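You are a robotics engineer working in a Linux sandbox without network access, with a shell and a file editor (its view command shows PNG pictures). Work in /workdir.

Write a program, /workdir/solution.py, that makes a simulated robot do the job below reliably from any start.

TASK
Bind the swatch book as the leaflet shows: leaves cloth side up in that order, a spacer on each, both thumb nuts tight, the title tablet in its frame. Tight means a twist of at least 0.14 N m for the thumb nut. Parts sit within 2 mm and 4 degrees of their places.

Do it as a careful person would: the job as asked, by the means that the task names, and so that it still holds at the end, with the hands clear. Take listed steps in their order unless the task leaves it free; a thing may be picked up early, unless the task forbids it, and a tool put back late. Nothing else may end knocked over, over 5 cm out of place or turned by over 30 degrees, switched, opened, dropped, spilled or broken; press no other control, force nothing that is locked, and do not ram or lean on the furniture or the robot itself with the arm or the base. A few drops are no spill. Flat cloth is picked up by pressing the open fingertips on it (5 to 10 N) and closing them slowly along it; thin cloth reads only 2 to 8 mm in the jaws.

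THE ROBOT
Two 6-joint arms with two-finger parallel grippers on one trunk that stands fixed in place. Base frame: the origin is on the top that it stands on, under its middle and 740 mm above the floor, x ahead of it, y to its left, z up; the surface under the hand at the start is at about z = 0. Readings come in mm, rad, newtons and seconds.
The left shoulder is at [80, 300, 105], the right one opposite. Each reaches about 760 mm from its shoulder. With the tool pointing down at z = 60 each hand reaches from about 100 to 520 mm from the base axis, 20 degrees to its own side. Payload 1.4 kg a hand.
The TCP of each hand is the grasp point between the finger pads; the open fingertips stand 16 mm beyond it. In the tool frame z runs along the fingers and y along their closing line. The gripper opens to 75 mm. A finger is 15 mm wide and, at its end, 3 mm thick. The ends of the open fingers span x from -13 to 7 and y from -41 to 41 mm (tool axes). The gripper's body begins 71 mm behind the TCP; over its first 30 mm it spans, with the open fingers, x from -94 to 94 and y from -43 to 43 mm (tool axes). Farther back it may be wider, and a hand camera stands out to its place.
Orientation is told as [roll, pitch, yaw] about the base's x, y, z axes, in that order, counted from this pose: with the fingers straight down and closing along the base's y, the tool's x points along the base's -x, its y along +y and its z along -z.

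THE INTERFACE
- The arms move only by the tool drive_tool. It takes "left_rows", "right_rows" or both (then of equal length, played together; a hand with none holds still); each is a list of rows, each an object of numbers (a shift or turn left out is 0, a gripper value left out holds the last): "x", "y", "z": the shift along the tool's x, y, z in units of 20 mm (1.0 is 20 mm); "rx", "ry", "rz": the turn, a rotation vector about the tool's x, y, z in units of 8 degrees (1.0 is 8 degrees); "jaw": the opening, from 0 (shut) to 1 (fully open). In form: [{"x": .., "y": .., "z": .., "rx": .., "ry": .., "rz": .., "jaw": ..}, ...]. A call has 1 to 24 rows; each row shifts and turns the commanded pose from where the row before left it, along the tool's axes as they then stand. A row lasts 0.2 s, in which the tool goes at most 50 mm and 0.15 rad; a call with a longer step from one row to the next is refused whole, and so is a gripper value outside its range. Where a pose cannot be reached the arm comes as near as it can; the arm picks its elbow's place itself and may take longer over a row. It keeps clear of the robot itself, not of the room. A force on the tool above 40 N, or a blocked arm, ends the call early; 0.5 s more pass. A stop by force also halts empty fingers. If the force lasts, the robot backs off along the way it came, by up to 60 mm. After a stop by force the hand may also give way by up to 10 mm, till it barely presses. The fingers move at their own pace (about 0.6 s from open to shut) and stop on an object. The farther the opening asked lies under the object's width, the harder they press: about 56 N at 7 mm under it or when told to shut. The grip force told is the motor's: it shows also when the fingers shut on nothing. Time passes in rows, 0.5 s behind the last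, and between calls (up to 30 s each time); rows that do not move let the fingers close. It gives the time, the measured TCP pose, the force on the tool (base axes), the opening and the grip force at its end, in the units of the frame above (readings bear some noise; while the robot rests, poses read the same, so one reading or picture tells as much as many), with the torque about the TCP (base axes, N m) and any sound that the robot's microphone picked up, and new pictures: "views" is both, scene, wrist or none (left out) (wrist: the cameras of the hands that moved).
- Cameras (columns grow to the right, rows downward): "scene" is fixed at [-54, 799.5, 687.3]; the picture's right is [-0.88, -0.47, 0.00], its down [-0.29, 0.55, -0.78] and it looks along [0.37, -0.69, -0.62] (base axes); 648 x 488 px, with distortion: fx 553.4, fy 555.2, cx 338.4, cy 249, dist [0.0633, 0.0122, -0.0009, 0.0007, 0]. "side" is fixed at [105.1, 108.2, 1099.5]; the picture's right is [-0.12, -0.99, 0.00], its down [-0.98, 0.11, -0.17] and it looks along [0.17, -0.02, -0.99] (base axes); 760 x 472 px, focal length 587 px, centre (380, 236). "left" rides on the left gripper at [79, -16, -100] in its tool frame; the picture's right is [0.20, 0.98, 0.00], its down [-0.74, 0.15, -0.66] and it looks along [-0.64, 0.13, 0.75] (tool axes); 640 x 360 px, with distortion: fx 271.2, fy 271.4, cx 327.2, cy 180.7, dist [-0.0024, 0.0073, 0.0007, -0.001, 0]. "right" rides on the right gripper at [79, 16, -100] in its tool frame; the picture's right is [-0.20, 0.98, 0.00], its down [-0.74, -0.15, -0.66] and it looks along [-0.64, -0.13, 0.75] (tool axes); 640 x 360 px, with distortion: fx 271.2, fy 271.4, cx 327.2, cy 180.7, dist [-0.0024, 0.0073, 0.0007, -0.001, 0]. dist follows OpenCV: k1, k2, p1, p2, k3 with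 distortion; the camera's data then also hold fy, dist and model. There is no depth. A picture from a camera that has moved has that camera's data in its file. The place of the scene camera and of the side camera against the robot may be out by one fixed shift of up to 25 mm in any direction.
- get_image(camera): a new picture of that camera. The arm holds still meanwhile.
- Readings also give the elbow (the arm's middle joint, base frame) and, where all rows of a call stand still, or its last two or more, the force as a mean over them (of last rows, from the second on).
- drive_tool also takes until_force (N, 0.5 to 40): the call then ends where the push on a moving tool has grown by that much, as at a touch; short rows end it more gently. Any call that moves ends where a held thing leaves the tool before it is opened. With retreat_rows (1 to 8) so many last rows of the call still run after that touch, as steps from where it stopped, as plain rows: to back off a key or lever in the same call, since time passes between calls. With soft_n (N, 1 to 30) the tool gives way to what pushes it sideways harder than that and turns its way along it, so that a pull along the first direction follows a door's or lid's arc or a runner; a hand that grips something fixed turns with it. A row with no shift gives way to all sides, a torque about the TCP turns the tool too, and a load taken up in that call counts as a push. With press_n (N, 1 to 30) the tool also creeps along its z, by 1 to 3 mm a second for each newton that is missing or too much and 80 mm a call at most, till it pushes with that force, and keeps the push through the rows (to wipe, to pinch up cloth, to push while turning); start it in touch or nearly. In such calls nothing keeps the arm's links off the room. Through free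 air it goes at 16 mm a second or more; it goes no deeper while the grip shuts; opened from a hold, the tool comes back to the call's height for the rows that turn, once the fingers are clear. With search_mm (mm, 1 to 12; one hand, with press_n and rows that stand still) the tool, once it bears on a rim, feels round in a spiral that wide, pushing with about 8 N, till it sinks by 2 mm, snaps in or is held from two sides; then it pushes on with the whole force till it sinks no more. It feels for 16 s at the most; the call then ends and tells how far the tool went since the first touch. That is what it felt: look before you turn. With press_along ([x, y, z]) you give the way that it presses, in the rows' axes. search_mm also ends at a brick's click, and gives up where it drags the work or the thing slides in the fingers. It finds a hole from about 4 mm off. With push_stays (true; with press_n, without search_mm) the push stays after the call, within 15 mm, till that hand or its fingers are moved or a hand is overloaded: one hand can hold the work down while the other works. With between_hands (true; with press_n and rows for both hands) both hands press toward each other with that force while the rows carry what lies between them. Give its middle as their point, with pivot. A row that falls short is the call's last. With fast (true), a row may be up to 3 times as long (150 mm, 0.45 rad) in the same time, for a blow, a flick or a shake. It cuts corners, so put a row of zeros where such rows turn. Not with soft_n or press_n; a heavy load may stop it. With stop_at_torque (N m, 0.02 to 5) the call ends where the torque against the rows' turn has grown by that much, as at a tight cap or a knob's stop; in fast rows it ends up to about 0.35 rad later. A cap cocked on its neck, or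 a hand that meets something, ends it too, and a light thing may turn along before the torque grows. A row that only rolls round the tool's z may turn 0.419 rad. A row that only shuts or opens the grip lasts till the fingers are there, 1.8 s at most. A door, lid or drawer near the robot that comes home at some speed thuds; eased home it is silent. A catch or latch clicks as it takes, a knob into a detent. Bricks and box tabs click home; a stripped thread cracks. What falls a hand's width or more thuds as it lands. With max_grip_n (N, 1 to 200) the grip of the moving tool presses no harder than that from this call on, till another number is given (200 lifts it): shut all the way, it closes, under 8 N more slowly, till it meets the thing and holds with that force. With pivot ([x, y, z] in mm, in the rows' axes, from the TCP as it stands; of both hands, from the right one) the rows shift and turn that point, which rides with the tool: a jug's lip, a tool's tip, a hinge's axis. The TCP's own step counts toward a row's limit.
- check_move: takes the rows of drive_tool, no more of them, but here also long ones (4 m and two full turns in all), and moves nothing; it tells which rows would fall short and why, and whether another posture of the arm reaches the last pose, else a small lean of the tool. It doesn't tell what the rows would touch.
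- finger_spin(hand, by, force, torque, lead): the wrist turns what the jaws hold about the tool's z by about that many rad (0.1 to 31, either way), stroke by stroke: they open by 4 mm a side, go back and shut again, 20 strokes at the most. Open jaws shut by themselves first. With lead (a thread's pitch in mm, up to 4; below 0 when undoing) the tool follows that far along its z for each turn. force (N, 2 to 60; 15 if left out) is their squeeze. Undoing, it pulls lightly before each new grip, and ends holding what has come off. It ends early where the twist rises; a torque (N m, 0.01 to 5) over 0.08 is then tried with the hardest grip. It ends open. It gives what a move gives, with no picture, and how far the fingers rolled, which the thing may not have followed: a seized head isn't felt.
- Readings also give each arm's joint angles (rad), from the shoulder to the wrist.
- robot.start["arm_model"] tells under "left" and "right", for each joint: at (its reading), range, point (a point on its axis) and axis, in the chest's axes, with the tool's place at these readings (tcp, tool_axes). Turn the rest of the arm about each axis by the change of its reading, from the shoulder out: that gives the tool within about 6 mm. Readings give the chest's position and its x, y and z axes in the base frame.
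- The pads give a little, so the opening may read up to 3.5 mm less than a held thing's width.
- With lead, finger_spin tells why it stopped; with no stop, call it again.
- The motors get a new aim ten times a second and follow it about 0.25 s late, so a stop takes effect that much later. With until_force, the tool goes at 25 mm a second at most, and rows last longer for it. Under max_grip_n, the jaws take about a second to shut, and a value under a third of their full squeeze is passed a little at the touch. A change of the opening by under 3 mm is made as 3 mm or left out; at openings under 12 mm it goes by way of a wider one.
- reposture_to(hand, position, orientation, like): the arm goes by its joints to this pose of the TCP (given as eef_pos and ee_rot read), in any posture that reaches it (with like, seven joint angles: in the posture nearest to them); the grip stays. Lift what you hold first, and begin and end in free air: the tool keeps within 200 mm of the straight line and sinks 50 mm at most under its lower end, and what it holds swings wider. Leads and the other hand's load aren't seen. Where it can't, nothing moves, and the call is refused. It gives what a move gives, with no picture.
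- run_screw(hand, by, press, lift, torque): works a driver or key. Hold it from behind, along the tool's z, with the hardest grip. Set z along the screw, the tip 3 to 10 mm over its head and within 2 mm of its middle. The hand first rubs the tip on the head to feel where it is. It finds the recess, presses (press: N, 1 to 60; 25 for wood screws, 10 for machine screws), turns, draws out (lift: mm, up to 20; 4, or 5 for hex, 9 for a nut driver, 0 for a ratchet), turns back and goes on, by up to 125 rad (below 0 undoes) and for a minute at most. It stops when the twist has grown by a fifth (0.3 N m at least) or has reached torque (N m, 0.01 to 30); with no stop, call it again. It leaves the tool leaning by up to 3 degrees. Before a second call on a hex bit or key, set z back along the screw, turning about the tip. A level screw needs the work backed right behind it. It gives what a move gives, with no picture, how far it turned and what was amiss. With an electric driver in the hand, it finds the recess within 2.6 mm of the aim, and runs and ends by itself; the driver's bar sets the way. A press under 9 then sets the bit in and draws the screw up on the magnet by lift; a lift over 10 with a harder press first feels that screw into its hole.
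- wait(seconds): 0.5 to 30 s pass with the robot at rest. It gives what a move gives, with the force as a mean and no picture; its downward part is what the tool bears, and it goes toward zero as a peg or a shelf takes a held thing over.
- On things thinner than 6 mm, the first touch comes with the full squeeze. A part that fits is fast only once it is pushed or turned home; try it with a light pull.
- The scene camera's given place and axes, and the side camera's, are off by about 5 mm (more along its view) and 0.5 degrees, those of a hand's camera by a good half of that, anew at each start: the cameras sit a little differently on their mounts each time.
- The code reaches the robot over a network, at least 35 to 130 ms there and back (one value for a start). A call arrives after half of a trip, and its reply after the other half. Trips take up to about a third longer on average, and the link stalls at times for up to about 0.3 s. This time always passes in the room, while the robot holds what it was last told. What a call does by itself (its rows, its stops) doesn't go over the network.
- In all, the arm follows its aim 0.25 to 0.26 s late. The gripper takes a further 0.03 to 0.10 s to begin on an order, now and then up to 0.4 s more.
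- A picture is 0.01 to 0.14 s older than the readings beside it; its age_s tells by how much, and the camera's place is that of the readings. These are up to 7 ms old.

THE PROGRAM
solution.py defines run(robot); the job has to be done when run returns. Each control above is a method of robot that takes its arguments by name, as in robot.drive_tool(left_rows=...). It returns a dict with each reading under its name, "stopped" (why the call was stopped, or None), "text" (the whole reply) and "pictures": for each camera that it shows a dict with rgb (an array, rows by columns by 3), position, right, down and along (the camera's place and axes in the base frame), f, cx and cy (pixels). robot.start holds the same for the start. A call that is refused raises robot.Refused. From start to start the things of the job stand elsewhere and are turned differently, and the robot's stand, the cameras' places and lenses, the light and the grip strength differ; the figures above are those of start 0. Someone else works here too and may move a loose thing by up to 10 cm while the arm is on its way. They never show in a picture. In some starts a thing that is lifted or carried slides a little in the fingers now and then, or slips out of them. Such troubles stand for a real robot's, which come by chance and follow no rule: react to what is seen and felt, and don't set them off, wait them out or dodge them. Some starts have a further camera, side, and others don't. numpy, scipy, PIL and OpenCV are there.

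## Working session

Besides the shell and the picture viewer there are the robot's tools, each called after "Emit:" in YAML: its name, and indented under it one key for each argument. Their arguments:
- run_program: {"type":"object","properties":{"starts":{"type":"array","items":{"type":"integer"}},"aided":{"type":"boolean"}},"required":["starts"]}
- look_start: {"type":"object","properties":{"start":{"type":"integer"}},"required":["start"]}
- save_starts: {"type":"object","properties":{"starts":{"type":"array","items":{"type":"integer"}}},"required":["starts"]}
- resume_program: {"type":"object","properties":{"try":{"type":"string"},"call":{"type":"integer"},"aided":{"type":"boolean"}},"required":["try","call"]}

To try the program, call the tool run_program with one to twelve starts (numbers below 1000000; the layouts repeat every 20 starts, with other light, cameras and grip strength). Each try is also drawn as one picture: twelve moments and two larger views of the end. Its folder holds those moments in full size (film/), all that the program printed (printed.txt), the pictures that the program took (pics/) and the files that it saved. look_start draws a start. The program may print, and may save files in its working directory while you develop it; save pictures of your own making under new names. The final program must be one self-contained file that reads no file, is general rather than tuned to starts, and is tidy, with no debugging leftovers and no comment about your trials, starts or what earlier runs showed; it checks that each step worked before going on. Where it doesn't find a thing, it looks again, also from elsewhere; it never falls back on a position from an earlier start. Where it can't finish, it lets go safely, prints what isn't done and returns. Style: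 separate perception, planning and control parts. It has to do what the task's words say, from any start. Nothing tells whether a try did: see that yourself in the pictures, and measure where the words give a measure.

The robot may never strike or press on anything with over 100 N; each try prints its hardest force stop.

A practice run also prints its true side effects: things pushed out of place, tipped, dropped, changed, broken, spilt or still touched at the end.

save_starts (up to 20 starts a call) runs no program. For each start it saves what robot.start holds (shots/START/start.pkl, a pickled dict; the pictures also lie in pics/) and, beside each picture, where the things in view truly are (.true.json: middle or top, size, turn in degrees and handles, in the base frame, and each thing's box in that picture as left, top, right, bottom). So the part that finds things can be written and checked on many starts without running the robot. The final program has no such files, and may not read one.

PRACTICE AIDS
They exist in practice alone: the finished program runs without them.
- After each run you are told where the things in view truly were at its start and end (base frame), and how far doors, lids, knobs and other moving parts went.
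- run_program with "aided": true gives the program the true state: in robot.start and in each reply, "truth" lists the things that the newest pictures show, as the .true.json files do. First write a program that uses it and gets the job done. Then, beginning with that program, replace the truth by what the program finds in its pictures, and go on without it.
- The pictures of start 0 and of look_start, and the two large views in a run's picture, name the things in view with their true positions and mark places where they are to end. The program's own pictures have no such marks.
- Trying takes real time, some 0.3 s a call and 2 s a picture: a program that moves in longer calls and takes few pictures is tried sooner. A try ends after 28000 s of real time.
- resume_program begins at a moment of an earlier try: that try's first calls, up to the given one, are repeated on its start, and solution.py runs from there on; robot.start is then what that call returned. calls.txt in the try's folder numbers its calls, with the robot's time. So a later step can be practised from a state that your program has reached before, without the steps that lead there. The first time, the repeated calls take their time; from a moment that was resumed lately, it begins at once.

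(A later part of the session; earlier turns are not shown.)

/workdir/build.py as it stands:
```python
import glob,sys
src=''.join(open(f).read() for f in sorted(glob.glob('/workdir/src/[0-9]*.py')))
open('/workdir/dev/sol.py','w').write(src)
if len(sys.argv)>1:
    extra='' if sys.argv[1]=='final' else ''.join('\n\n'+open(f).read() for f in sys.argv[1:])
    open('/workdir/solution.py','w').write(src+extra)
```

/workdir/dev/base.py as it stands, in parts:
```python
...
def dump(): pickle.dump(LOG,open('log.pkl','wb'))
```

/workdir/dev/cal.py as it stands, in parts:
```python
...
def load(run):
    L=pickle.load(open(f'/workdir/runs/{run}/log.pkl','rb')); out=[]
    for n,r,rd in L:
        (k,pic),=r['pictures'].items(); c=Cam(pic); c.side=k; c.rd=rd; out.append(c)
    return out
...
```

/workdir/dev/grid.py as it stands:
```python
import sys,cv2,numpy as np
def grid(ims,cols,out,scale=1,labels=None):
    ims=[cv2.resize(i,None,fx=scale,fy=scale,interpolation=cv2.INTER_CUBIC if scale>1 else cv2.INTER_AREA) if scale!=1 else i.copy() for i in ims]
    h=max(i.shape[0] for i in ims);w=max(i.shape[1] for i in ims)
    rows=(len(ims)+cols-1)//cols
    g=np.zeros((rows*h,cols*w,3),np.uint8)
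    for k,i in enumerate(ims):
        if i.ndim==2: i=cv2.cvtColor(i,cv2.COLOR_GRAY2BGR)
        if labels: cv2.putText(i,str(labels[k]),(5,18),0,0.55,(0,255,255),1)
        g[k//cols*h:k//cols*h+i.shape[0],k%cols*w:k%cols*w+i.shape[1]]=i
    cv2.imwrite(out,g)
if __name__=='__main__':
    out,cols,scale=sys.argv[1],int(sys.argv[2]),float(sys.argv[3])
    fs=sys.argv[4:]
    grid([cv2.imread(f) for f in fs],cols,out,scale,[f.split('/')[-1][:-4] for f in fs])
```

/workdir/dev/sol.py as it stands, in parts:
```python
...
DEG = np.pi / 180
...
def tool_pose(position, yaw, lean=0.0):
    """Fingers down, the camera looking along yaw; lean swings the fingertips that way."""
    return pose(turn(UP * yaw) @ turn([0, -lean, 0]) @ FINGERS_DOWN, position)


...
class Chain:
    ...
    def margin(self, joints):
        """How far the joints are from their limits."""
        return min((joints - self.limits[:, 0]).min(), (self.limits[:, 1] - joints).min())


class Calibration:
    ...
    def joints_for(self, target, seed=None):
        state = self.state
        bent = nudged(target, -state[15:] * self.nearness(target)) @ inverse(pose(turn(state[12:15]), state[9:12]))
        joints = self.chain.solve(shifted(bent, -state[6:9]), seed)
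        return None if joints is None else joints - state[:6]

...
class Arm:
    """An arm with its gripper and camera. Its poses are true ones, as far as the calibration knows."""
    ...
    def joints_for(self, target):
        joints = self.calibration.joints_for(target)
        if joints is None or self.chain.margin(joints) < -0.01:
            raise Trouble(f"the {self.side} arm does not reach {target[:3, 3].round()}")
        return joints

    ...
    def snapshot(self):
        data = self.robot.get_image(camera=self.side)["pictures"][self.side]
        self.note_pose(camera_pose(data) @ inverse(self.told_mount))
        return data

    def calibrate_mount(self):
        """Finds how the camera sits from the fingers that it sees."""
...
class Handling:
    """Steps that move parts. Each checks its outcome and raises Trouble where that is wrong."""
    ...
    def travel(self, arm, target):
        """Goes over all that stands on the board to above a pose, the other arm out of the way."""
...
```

```bash
cd /workdir && cut -c1-300 runs/018_start0/printed.txt | grep -v "jaws\|back \|shut " | head -150
```

```text
467 == pick left tablet t 580.1
  look 471 left tool [455.2 170.1  72.9] innov [ 0.1  -0.43 -0.16  0.15  0.31  0.01] n 1468 sup 0.88 t0.8 F [-1.2, -0.1, -0.3]
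      measure tablet sup 1.00 [455.4 170.5  14.    0.    0.  -89.9] d [ 0.36  0.49 -0.    0.   -0.    0.07] mid [455.4 170.5  16.5] TRUE [455.0, 170.0, 17.0] yaw -90.0 tilt 0
  look 473 left tool [455.4 170.7  46.3] innov [0.3  0.38 0.12 0.06 0.1  0.09] n 1436 sup 0.90 t0.8 F [-2.4, 1.2, 0.0]
      measure tablet sup 1.00 [455.5 170.5  14.    0.    0.  -89.7] d [ 0.12 -0.02 -0.01  0.   -0.    0.23] mid [455.5 170.5  16.5] TRUE [455.0, 170.0, 17.0] yaw -90.0 tilt 0
  look 478 left tool [454.  171.1  45.2] innov [ 0.22 -0.1  -0.24  0.15  0.1   0.02] n 1341 sup 0.90 t0.8 F [0.0, -0.3, -1.1]
      load tablet sup 1.00 [453.5 170.9  28.6  -0.6   0.3 -89.3] dgrip [-1.   -0.12 -0.26 -0.1  -0.04 -0.34] mid [453.5 170.9  31.1] TRUE [453.0, 170.0, 31.0] yaw -89.0 tilt 1
  look 481 left tool [330.6  47.6  87.3] innov [ 0.09  0.21 -0.35  0.22  0.03 -0.11] n 409 sup 0.89 t0.4 F [3.9, -4.4, 1.7]
      load tablet sup 1.00 [330.5  47.5  70.6   0.3   0.4 -90.1] dgrip [-0.03  0.    0.14 -0.1   0.03  0.  ] mid [330.5  47.4  73.1] TRUE [330.0, 47.0, 73.0] yaw -90.0 tilt 0
      measure front cover sup 0.88 [329.3 147.7  38.   -0.   -0.  -90.1] d [-0.11  0.43  0.04 -0.    0.01  0.12] mid [329.2  88.7  41.6] TRUE [329.0, 89.0, 41.0] yaw -90.0 tilt 0
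  look 486 left tool [330.3  46.1  66.1] innov [-0.24 -0.27 -0.19  0.01  0.11 -0.07] n 424 sup 0.90 t0.4 F [4.2, -5.5, 1.7]
      load tablet sup 1.00 [330.   45.8  49.4  -0.2  -0.  -90.1] dgrip [-0.03  0.09 -0.04 -0.08 -0.14 -0.1 ] mid [330.   45.8  51.9] TRUE [330.0, 45.0, 52.0] yaw -90.0 tilt 0
      measure front cover sup 0.89 [329.3 147.9  37.9  -0.    0.1 -90.1] d [ 0.04  0.16 -0.18  0.08  0.01  0.03] mid [329.3  88.9  41.4] TRUE [329.0, 89.0, 41.0] yaw -90.0 tilt 0
cover truth [([329.0, 89.0, 41.0], -90.0, 0)] rim [329.2  47.2  44.9  -0.    0.1 -90.1]
    near 489 t 606.1 j6 -0.775 tool [ 331.    48.4   62.7 -179.6   -0.1   89.8] F [0.6, -0.4, 0.0] T [-0.01, 0.04, 0.01] w 21.0 33.1 None
    search 490 t 623.9 j6 -0.769 tool [331.4  47.4  59.5 178.3   0.5  89.6] F [-0.9, 0.7, 7.3] T [-0.11, 0.0, 0.01] w 21.0 32.5 None
["left joints allow a turn about the tool's z of: [1.222, -2.967]", 'the left tool went since the first touch: [0.9, -0.2, -1.0]']
  look 491 left tool [332.1  47.8  59.9] innov [ 0.73  0.48  0.38  0.15 -0.1   0.1 ] n 444 sup 0.91 t0.5 F [-0.9, 0.7, 7.3]
      load tablet sup 1.00 [333.   47.6  43.4   2.5  -0.3 -90. ] dgrip [-0.03  0.06 -0.07 -0.11  0.07  0.03] mid [332.9  47.6  45.9] TRUE [333.0, 48.0, 46.0] yaw -90.0 tilt 2
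[([330.0, 89.0, 40.0], -90.0, 0)]
  look 494 left tool [332.8  48.1  80.9] innov [ 0.71  0.34 -0.31  0.03  0.08  0.08] n 491 sup 0.84 t0.5 F [-1.0, 2.3, -0.7]
      measure front cover sup 0.76 [329.1 147.8  37.8  -0.    0.2 -90.9] d [-0.24 -0.06 -0.07  0.07  0.01 -0.82] mid [328.2  88.8  41.2] TRUE [328.0, 89.0, 41.0] yaw -91.0 tilt 0
      measure tablet sup 1.00 [331.1  47.   42.7   4.6  -0.5 -90. ] d [ 3.5  -0.17  0.96 -0.65 -4.65  0.95] mid [330.9  47.   45.2] TRUE [331.0, 47.0, 45.0] yaw -90.0 tilt 9
  look 496 left tool [327.9  45.3  96. ] innov [-0.82  0.1  -0.07  0.04  0.14 -0.2 ] n 745 sup 0.78 t0.7 F [0.8, -1.2, 1.7]
      measure front cover sup 0.75 [329.2 147.9  37.6  -0.    0.3 -90.9] d [ 0.06  0.11 -0.17  0.12 -0.   -0.03] mid [328.2  88.9  40.9] TRUE [328.0, 89.0, 41.0] yaw -91.0 tilt 0
      measure tablet sup 0.66 [330.9  47.2  43.7   8.3  -0.5 -90. ] d [ 3.29  0.01  2.35 -0.82 -8.31  0.93] mid [330.5  47.3  46.2] TRUE [331.0, 47.0, 45.0] yaw -90.0 tilt 9
  look 498 left tool [331.4  49.   98.8] innov [-0.23  0.49  0.32  0.4  -0.43  0.05] n 499 sup 0.79 t0.5 F [-0.5, 0.7, -0.8]
      measure front cover sup 0.70 [329.4 147.5  37.3   0.    0.3 -91.4] d [ 0.27 -0.48 -0.3   0.05 -0.03 -0.48] mid [328.   88.5  40.6] TRUE [328.0, 89.0, 41.0] yaw -91.0 tilt 0
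      measure tablet sup 0.95 [329.9  46.2  40.9   6.8  -1.6 -89.2] d [ 2.88 -0.6  -0.06 -2.   -6.77  2.25] mid [329.6  46.2  43.4] TRUE [331.0, 47.0, 45.0] yaw -90.0 tilt 9
498 == pick left nut t 635.1
  look 503 left tool [391.3 117.6  67.8] innov [-0.14  0.33 -0.19 -0.15 -0.31 -0.01] n 490 sup 0.79 t0.6 F [0.7, -0.9, 0.5]
      measure nut sup 0.86 [390.6 117.9   6.    0.   -0.   -0. ] d [-0.41 -0.11  0.    0.   -0.   -0.  ] mid [390.6 117.9  13. ] TRUE [391.0, 118.0, 13.0] yaw 172.0 tilt 0
  look 505 left tool [390.8 117.9  41.8] innov [-0.11  0.32  0.24 -0.07 -0.01 -0.02] n 565 sup 0.80 t0.7 F [0.4, 0.0, 0.8]
      measure nut sup 0.77 [390. 118.   6.   0.  -0.  -0.] d [-0.61  0.14  0.    0.   -0.   -0.  ] mid [390. 118.  13.] TRUE [391.0, 118.0, 13.0] yaw 172.0 tilt 0
  look 511 left tool [390.1 118.9  41.8] innov [ 0.34  0.3  -0.35 -0.07  0.01 -0.01] n 504 sup 0.80 t0.7 F [0.3, 0.0, -1.0]
      load nut sup 0.64 [390.3 118.9  23.2  -0.1   0.1   0. ] dgrip [-0. -0.  0. -0.  0. -0.] mid [390.3 119.   30.2] TRUE [391.0, 119.0, 30.0] yaw 172.0 tilt 0
  look 514 left tool [327.4 170.4  89.9] innov [-0.46  0.05  0.16 -0.17 -0.14  0.05] n 991 sup 0.82 t0.8 F [2.5, -1.7, 1.4]
      load nut sup 0.64 [327.6 170.4  71.3   0.2  -0.2 -25.2] dgrip [-0. -0.  0. -0.  0.  0.] mid [327.6 170.4  78.3] TRUE [328.0, 170.0, 79.0] yaw 146.0 tilt 0
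      measure front cover sup 0.71 [330.1 147.7  37.4  -0.1   0.3 -91.5] d [ 0.7   0.28  0.12 -0.02  0.07 -0.08] mid [328.6  88.7  40.7] TRUE [328.0, 89.0, 41.0] yaw -91.0 tilt 0
  look 517 left tool [330.4 171.5  72.9] innov [ 0.26  0.17 -0.4   0.01 -0.06 -0.11] n 1080 sup 0.83 t0.9 F [0.5, -0.1, 2.0]
      load nut sup 0.56 [330.6 171.5  54.3   0.3   0.2 -25.8] dgrip [-0.  0. -0.  0.  0. -0.] mid [330.6 171.5  61.3] TRUE [331.0, 171.0, 62.0] yaw 146.0 tilt 1
      measure front cover sup 0.66 [330.2 147.7  37.4  -0.1   0.3 -91.5] d [ 0.04 -0.01 -0.07 -0.02  0.06  0.02] mid [328.7  88.7  40.7] TRUE [328.0, 89.0, 41.0] yaw -91.0 tilt 0
tips [330.8 171.7  49.5   0.2   0.2 -25.6]
    near 520 t 665.9 j6 -0.022 tool [ 328.6  172.6   68.7 -179.9   -0.4  154.7] F [0.6, -1.9, 0.1] T [0.02, 0.05, 0.0] w 20.7 32.3 None
    search 521 t 683.2 j6 -0.033 tool [ 328.7  172.1   63.7 -178.4    3.   154.7] F [-1.4, 0.5, 6.8] T [-0.17, -0.11, -0.05] w 20.7 32.7 None
["left joints allow a turn about the tool's z of: [2.094, -2.094]", 'the left tool went since the first touch: [0.4, 0.0, -3.3]']
  look 522 left tool [329.1 172.3  63.9] innov [ 0.47  0.19  0.22 -0.26  0.05  0.08] n 1152 sup 0.81 t0.8 F [-1.4, 0.5, 6.8]
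      load nut sup 0.52 [329.8 171.   45.5  -2.1  -3.2 -25.3] dgrip [ 0.  0. -0.  0.  0.  0.] mid [329.6 171.4  52.5] TRUE [329.0, 172.0, 55.0] yaw 142.0 tilt 0
[([329.0, 172.0, 55.0], 142.0, 0)]
    stroke 523 t 686.5 j6 -1.970 tool [330.4 173.2  62.8 177.5  -0.4  35.8] F [1.4, -3.1, 7.2] T [-0.19, 0.06, 0.06] w 20.7 32.1 None
  look 528 left tool [327.1 174.5  61.4] innov [-0.58 -0.26  0.29  0.14 -0.52  0.04] n 382 sup 0.65 t0.5 F [-4.4, 2.7, -1.4]
      measure nut sup 0.48 [330.8 171.7  44.3   0.    0.    0. ] d [0. 0. 0. 0. 0. 0.] mid [330.8 171.7  51.3] TRUE [330.0, 172.0, 55.0] yaw 44.0 tilt 0
    stroke 530 t 698.2 j6 -1.984 tool [ 327.   170.5   60.4 -179.2    0.6   34.2] F [0.8, -0.9, 1.6] T [-0.04, -0.04, 0.07] w 20.7 16.8 None
    stroke 535 t 707.7 j6 -1.978 tool [329.  170.7  62.6 179.8   0.5  34.9] F [5.4, -1.6, 2.3] T [-0.03, 0.16, 0.07] w 21.0 16.7 None
    stroke 539 t 716.1 j6 -1.974 tool [328.3 170.7  61.9 180.    0.9  35.3] F [-0.5, -0.4, -0.1] T [-0.15, -0.1, 0.09] w 21.0 16.7 None
    stroke 543 t 725.3 j6 -1.975 tool [328.  170.1  62.4 179.7   1.2  35.3] F [2.8, -1.3, 2.1] T [-0.04, -0.04, 0.07] w 21.0 16.2 None
  look 546 left tool [330.6 173.4  62.9] innov [ 0.1   0.67  0.04  0.05 -0.07  0.03] n 407 sup 0.59 t0.4 F [-0.8, 1.1, 0.7]
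      measure nut sup 0.78 [330.  171.4  43.9   0.   -0.   -0. ] d [-0.81 -0.23 -0.39  0.01 -0.02  0.  ] mid [330.  171.4  50.9] TRUE [329.0, 172.0, 52.0] yaw 171.0 tilt 0
    stroke 548 t 734.5 j6 -1.980 tool [327.5 170.7  61.6 179.6   0.9  34.9] F [1.5, -2.7, 2.2] T [-0.11, -0.06, 0.09] w 21.0 17.1 None
    stroke 553 t 743.9 j6 -1.978 tool [ 329.   170.5   62.5 -180.     0.4   34.8] F [3.4, -2.3, 1.6] T [-0.02, -0.07, 0.06] w 21.0 16.1 None
    stroke 557 t 752.6 j6 -1.973 tool [ 329.1  170.6   61.7 -179.9    0.4   35.1] F [-1.1, 1.0, 1.6] T [-0.13, -0.08, 0.09] w 21.0 16.4 None
    stroke 561 t 761.8 j6 -1.979 tool [ 328.4  170.    61.9 -180.     0.3   34.6] F [3.1, -2.0, 0.1] T [0.01, 0.02, 0.03] w 21.0 16.4 None
  look 566 left tool [329.2 172.1  63.2] innov [-0.3   0.07  0.05  0.02 -0.17 -0.17] n 384 sup 0.62 t0.4 F [-1.7, -0.3, -0.6]
      measure nut sup 0.67 [330.5 171.6  41.4   0.   -0.   -0. ] d [-0.31 -0.08 -2.54  0.   -0.   -0.  ] mid [330.5 171.6  48.4] TRUE [329.0, 172.0, 50.0] yaw -65.0 tilt 0
   STOPPED 568 drive_tool stopped in row 8 (left hand): the torque grew by the amount asked; the commanded pose is now the measured one
    stroke 568 t 773.2 j6 -0.489 tool [ 329.7  170.7   62.6 -179.8    0.2  124.1] F [-1.2, 1.1, -0.2] T [-0.05, 0.07, -0.09] w 21.0 16.9 stopped in row 8 (left hand): the torque grew by the amount asked; the commanded pose is now the measured one
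    hard 569 t 774.6 j6 -0.489 tool [ 329.9  170.3   62.6 -179.7    0.2  124.1] F [-0.4, 0.2, -0.3] T [-0.02, -0.01, -0.04] w 20.4 54.2 None
  look 570 left tool [330.6 170.4  63. ] innov [ 0.64  0.12  0.38  0.04  0.08 -0.07] n 975 sup 0.73 t0.6 F [-0.4, 0.2, -0.3]
[([329.0, 172.0, 49.0], 139.0, 0)]
    ramp 571 t 776.6 j6 -0.489 tool [ 330.3  169.7   62.9 -179.7    0.2  123.9] F [-0.3, -0.2, -0.9] T [0.04, 0.0, -0.05] w 20.4 53.4 None
    ramp 572 t 777.8 j6 -0.495 tool [ 330.7  169.8   62.9 -179.9    0.2  123.5] F [0.8, -0.7, -0.8] T [0.01, -0.01, 0.04] w 20.4 53.9 None
    ramp 573 t 779.0 j6 -0.504 tool [ 330.8  169.9   62.9 -179.8    0.2  123. ] F [0.9, 0.8, 0.5] T [0.1, -0.01, 0.13] w 20.4 54.2 None
[([330.0, 172.0, 49.0], 138.0, 0)] [([331.0, 89.0, 41.0], -89.0, 0)]
    ramp 575 t 780.3 j6 -0.511 tool [ 331.   170.    62.8 -179.9    0.3  122.5] F [1.6, -0.6, 0.7] T [0.04, 0.07, 0.15] w 20.4 54.4 None
    ramp 576 t 781.5 j6 -0.523 tool [ 331.1  170.    62.8 -179.7    0.3  121.9] F [1.1, -0.5, 0.3] T [0.1, -0.06, 0.17] w 20.4 54.2 None
    ramp 577 t 782.7 j6 -0.538 tool [ 331.2  170.    62.8 -179.9    0.4  120.8] F [2.1, -0.5, -0.1] T [0.08, 0.02, 0.13] w 20.4 54.3 None
[([331.0, 172.0, 49.0], 136.0, 0)] [([331.0, 89.0, 41.0], -89.0, 0)]
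    ramp 579 t 784.0 j6 -0.549 tool [ 331.3  170.    62.8 -179.7    0.4  120.2] F [-0.2, -0.2, -0.2] T [0.13, -0.12, 0.11] w 20.4 54.2 None
    ramp 580 t 785.2 j6 -0.557 tool [ 331.3  170.    62.8 -179.9    0.5  119.7] F [1.5, -0.1, 0.4] T [0.1, 0.0, 0.19] w 20.4 54.1 None
    ramp 581 t 786.4 j6 -0.574 tool [ 331.4  170.    62.8 -179.7    0.5  118.7] F [0.1, -0.5, 0.5] T [0.11, -0.18, 0.15] w 20.4 54.5 None
[([331.0, 172.0, 49.0], 134.0, 0)] [([331.0, 89.0, 41.0], -89.0, 0)]
    ramp 583 t 787.7 j6 -0.587 tool [ 331.1  170.    62.8 -179.9    0.6  117.7] F [1.5, -0.7, 0.8] T [0.04, 0.01, 0.18] w 20.4 53.9 None
    ramp 584 t 788.9 j6 -0.606 tool [ 331.2  170.1   62.8 -179.7    0.6  116.7] F [1.5, -0.5, 0.6] T [0.1, -0.13, 0.16] w 20.4 54.1 None
    ramp 585 t 790.1 j6 -0.616 tool [ 331.2  170.1   62.8 -179.7    0.5  116. ] F [0.3, 0.8, 0.6] T [0.08, -0.08, 0.22] w 20.4 54.0 None
[([331.0, 172.0, 49.0], 132.0, 0)] [([331.0, 89.0, 41.0], -89.0, 0)]
    ramp 587 t 791.4 j6 -0.630 tool [ 331.2  169.9   62.7 -179.7    0.5  115.1] F [0.7, 0.1, 1.2] T [0.13, -0.19, 0.16] w 20.4 54.6 None
    ramp 588 t 792.6 j6 -0.641 tool [ 331.1  169.9   62.7 -179.8    0.5  114.3] F [1.7, -0.9, 1.0] T [0.09, -0.03, 0.17] w 20.4 54.2 None
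    ramp 589 t 793.8 j6 -0.680 tool [ 331.   169.8   62.6 -179.8    0.6  111.9] F [1.3, -1.1, 1.7] T [0.15, -0.13, 0.16] w 20.4 54.3 None
[([331.0, 172.0, 49.0], 128.0, 0)] [([331.0, 89.0, 41.0], -89.0, 0)]
    ramp 591 t 795.1 j6 -0.724 tool [ 330.9  169.9   62.8 -179.7    0.5  109.1] F [1.1, 0.5, 0.5] T [0.05, -0.12, 0.22] w 20.4 53.6 None
    ramp 592 t 796.3 j6 -0.767 tool [ 330.9  169.8   62.6 -179.7    0.7  106.4] F [1.8, -0.8, 1.3] T [0.07, -0.11, 0.23] w 20.4 54.0 None
    ramp 593 t 797.5 j6 -0.812 tool [ 330.7  170.    62.6 -179.8    0.6  103.5] F [1.6, -0.8, 0.3] T [0.02, 0.0, 0.26] w 20.4 54.4 None
[([331.0, 172.0, 49.0], 120.0, 0)] [([331.0, 89.0, 41.0], -89.0, 0)]
    ramp 595 t 798.8 j6 -0.860 tool [ 330.7  170.1   62.7 -179.8    0.9  100.6] F [0.0, -0.3, 0.9] T [0.04, -0.05, 0.27] w 20.4 54.3 None
    ramp 596 t 800.0 j6 -0.899 tool [ 330.7  170.1   62.6 -179.7    0.8   98.2] F [0.9, 0.6, 0.5] T [-0.02, -0.15, 0.3] w 20.4 54.4 None
    ramp 597 t 801.2 j6 -0.947 tool [ 330.6  170.1   62.6 -180.     0.8   95.1] F [1.7, -1.3, 0.3] T [0.1, -0.02, 0.34] w 20.4 54.1 None
[([331.0, 172.0, 49.0], 112.0, 0)] [([331.0, 89.0, 41.0], -89.0, 0)]
    ramp 599 t 802.5 j6 -0.985 tool [ 330.7  170.    62.6 -179.8    0.6   92.7] F [0.7, -0.7, 0.2] T [-0.06, -0.17, 0.32] w 20.4 54.4 None
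    open 600 t 803.5 j6 -1.026 tool [ 330.9  170.7   62.  -179.6    0.8   90.5] F [1.2, -0.2, -0.2] T [0.0, -0.01, 0.06] w 35.4 0.2 None
  look 602 left tool [328.4 169.9  89.6] innov [0.23 0.25 0.25 0.06 0.02 0.2 ] n 694 sup 0.84 t0.5 F [0.9, 0.2, -0.9]
      measure nut sup 0.00 [330.5 171.6  41.4   0.   -0.   -0. ] d [0. 0. 0. 0. 0. 0.] mid [330.5 171.6  48.4] TRUE [331.0, 172.0, 49.0] yaw 110.0 tilt 0
[([331.0, 172.0, 49.0], 110.0, 0)]
```

```bash
cd /workdir && cat > dev/v1.py <<'E'
from util import *
st=pickle.load(open('/workdir/shots/0/start.pkl','rb'))
class R: start=st
for side,s in(('left',1),('right',-1)):
    a=Arm(R,side)
    for x,y,z,yaw,lean in [(230,130,200,-15,0),(230,130,240,-15,0),(230,380,180,10,0),(230,380,220,10,0),(330,330,170,-90,0),(330,330,200,-90,-20),(330,200,170,75,0),(330,200,190,75,-20),(380,120,200,-17,29),(400,330,120,-20,10),(250,200,150,-130,0),(250,200,150,-130,-15),(330,60,200,0,35),(300,0,170,0,35)]:
        j=a.calibration.joints_for(tool_pose((x,s*y,z),s*yaw*DEG,lean*DEG))
        print(side,(x,y,z,yaw,lean),None if j is None else (j,round(a.chain.margin(j),2)))
E
cd dev && python v1.py; cd ..; python dev/grid.py v/a.png 4 0.6 $(for i in 0 1 2 3 4 5 6 7 8 9 10 11 12 13 14 15; do echo shots/$i/pics/000_left.png; done)
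```

```text
left (230, 130, 200, -15, 0) (array([0.71, 0.07, 1.46, 1.62, 1.57, 0.44]), np.float64(-0.08))
left (230, 130, 240, -15, 0) (array([0.71, 0.13, 1.21, 1.8 , 1.57, 0.44]), np.float64(-0.26))
left (230, 380, 180, 10, 0) (array([-0.39, -0.14,  1.73,  1.55,  1.57, -0.22]), np.float64(-0.01))
left (230, 380, 220, 10, 0) (array([-0.39, -0.09,  1.53,  1.71,  1.57, -0.22]), np.float64(-0.17))
left (330, 330, 170, -90, 0) (array([ 0.05,  0.01,  1.64,  1.5 ,  1.57, -1.52]), np.float64(0.04))
left (330, 330, 200, -90, -20) (array([ 0.25,  0.07,  1.56,  1.6 ,  1.91, -1.31]), np.float64(-0.07))
left (330, 200, 170, 75, 0) (array([0.2 , 0.07, 1.57, 1.5 , 1.57, 1.51]), np.float64(0.04))
left (330, 200, 190, 75, -20) (array([0.02, 0.12, 1.54, 1.57, 1.23, 1.31]), np.float64(-0.03))
left (380, 120, 200, -17, 29) (array([0.54, 0.1 , 1.45, 1.09, 1.69, 0.21]), np.float64(0.44))
left (400, 330, 120, -20, 10) (array([-0.07,  0.27,  1.52,  1.19,  1.5 , -0.41]), np.float64(0.34))
left (250, 200, 150, -130, 0) (array([ 0.69, -0.23,  1.93,  1.44,  1.57, -1.58]), np.float64(0.09))
left (250, 200, 150, -130, -15) (array([ 0.89, -0.21,  1.98,  1.42,  1.83, -1.38]), np.float64(0.12))
left (330, 60, 200, 0, 35) (array([0.85, 0.09, 1.48, 1.14, 2.02, 0.75]), np.float64(0.4))
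left (300, 0, 170, 0, 35) (array([1.03, 0.21, 1.45, 1.13, 2.08, 0.94]), np.float64(0.4))
right (230, 130, 200, -15, 0) (array([0.71, 0.07, 1.45, 1.62, 1.57, 0.44]), np.float64(-0.08))
right (230, 130, 240, -15, 0) (array([0.71, 0.13, 1.21, 1.8 , 1.57, 0.44]), np.float64(-0.26))
right (230, 380, 180, 10, 0) (array([-0.39, -0.14,  1.73,  1.55,  1.57, -0.21]), np.float64(-0.01))
right (230, 380, 220, 10, 0) (array([-0.39, -0.09,  1.53,  1.71,  1.57, -0.21]), np.float64(-0.17))
right (330, 330, 170, -90, 0) (array([ 0.05,  0.01,  1.64,  1.49,  1.57, -1.52]), np.float64(0.04))
right (330, 330, 200, -90, -20) (array([ 0.25,  0.07,  1.56,  1.6 ,  1.91, -1.31]), np.float64(-0.07))
right (330, 200, 170, 75, 0) (array([0.2 , 0.07, 1.57, 1.5 , 1.57, 1.51]), np.float64(0.04))
right (330, 200, 190, 75, -20) (array([0.02, 0.12, 1.54, 1.57, 1.23, 1.31]), np.float64(-0.03))
right (380, 120, 200, -17, 29) (array([0.54, 0.1 , 1.45, 1.09, 1.69, 0.21]), np.float64(0.44))
right (400, 330, 120, -20, 10) (array([-0.07,  0.27,  1.52,  1.19,  1.5 , -0.41]), np.float64(0.34))
right (250, 200, 150, -130, 0) (array([ 0.69, -0.23,  1.93,  1.44,  1.57, -1.58]), np.float64(0.09))
right (250, 200, 150, -130, -15) (array([ 0.89, -0.21,  1.98,  1.42,  1.83, -1.38]), np.float64(0.12))
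right (330, 60, 200, 0, 35) (array([0.85, 0.09, 1.48, 1.14, 2.02, 0.75]), np.float64(0.4))
right (300, 0, 170, 0, 35) (array([1.03, 0.21, 1.45, 1.13, 2.08, 0.94]), np.float64(0.4))
```

View /workdir/v/a.png

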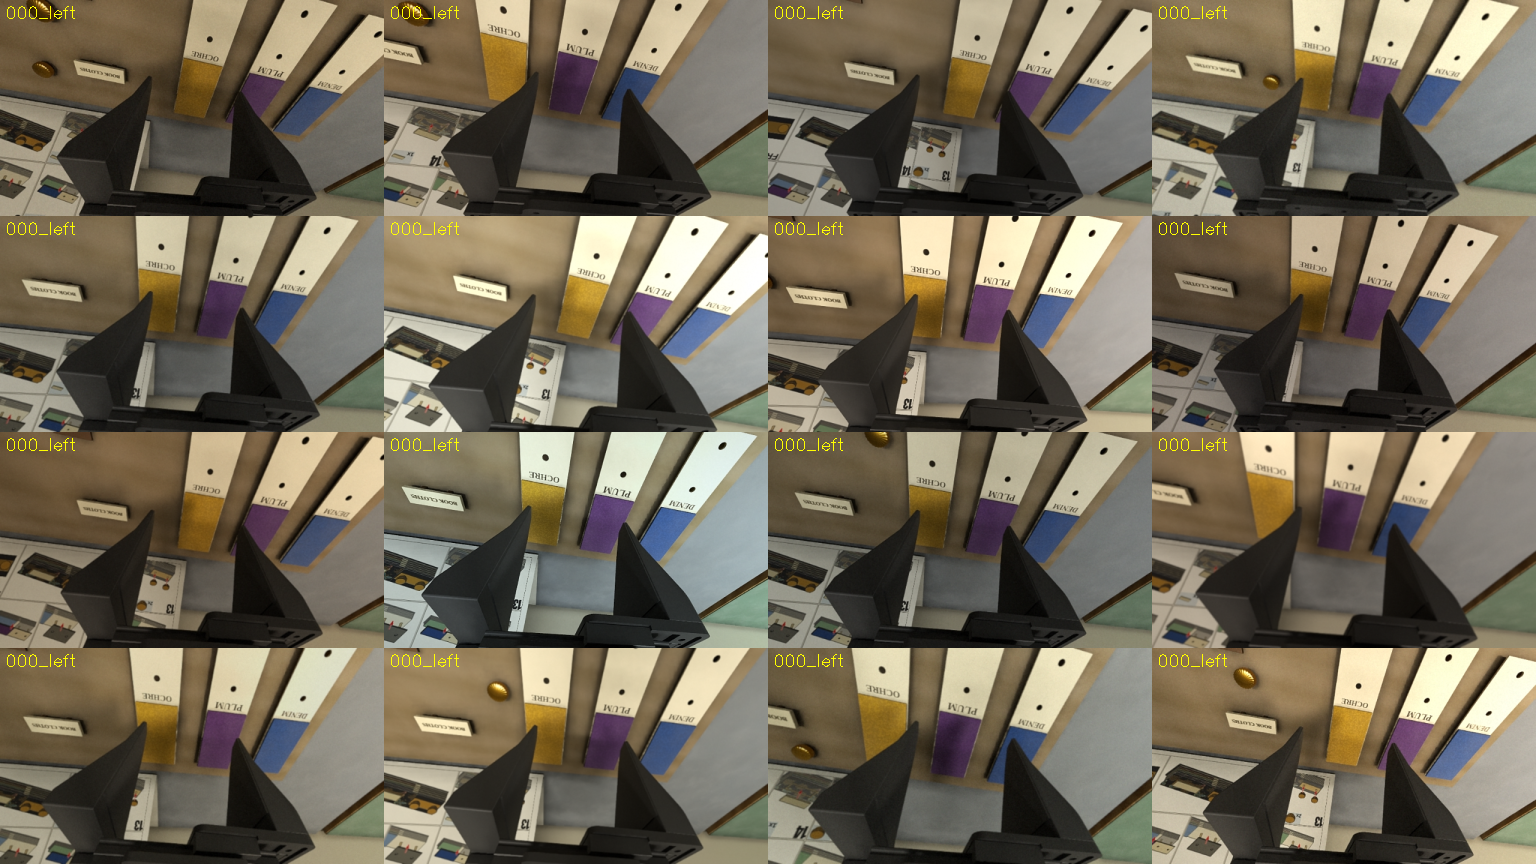

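```bash
cd /workdir && cat > dev/x7.py <<'E'
import pickle as _pk
VIEWS=[(290,130,200,-10,12),(200,150,160,-10,0),(200,400,160,5,0),(300,400,200,5,12),(400,250,170,-10,5),(380,120,200,-17,29),(330,60,200,0,35),(330,330,160,-90,0),(330,200,160,75,0)]
def run(robot):
    start={k:v for k,v in robot.start.items() if k!='pictures'};start['pictures']={s:{k:v for k,v in robot.start['pictures'][s].items() if k!='rgb'} for s in('left','right')}
    log=[];arms=[Arm(robot,'left'),Arm(robot,'right')];H=Handling(None,None,arms)
    for arm,s in zip(arms,(1,-1)):
        snap=arm.snapshot
        def logged(snap=snap,arm=arm):
            d=snap();log.append(dict(side=arm.side,data=d,opening=arm.opening,joints=arm.joints));return d
        arm.snapshot=logged
        arm.calibrate_mount()
        for x,y,z,yaw,lean in VIEWS:
            H.travel(arm,tool_pose((x,s*y,z),s*yaw*DEG,lean*DEG));arm.snapshot()
    _pk.dump((start,log),open('survey.pkl','wb'))
E
python build.py dev/x7.py
```

```text
(no output)
```

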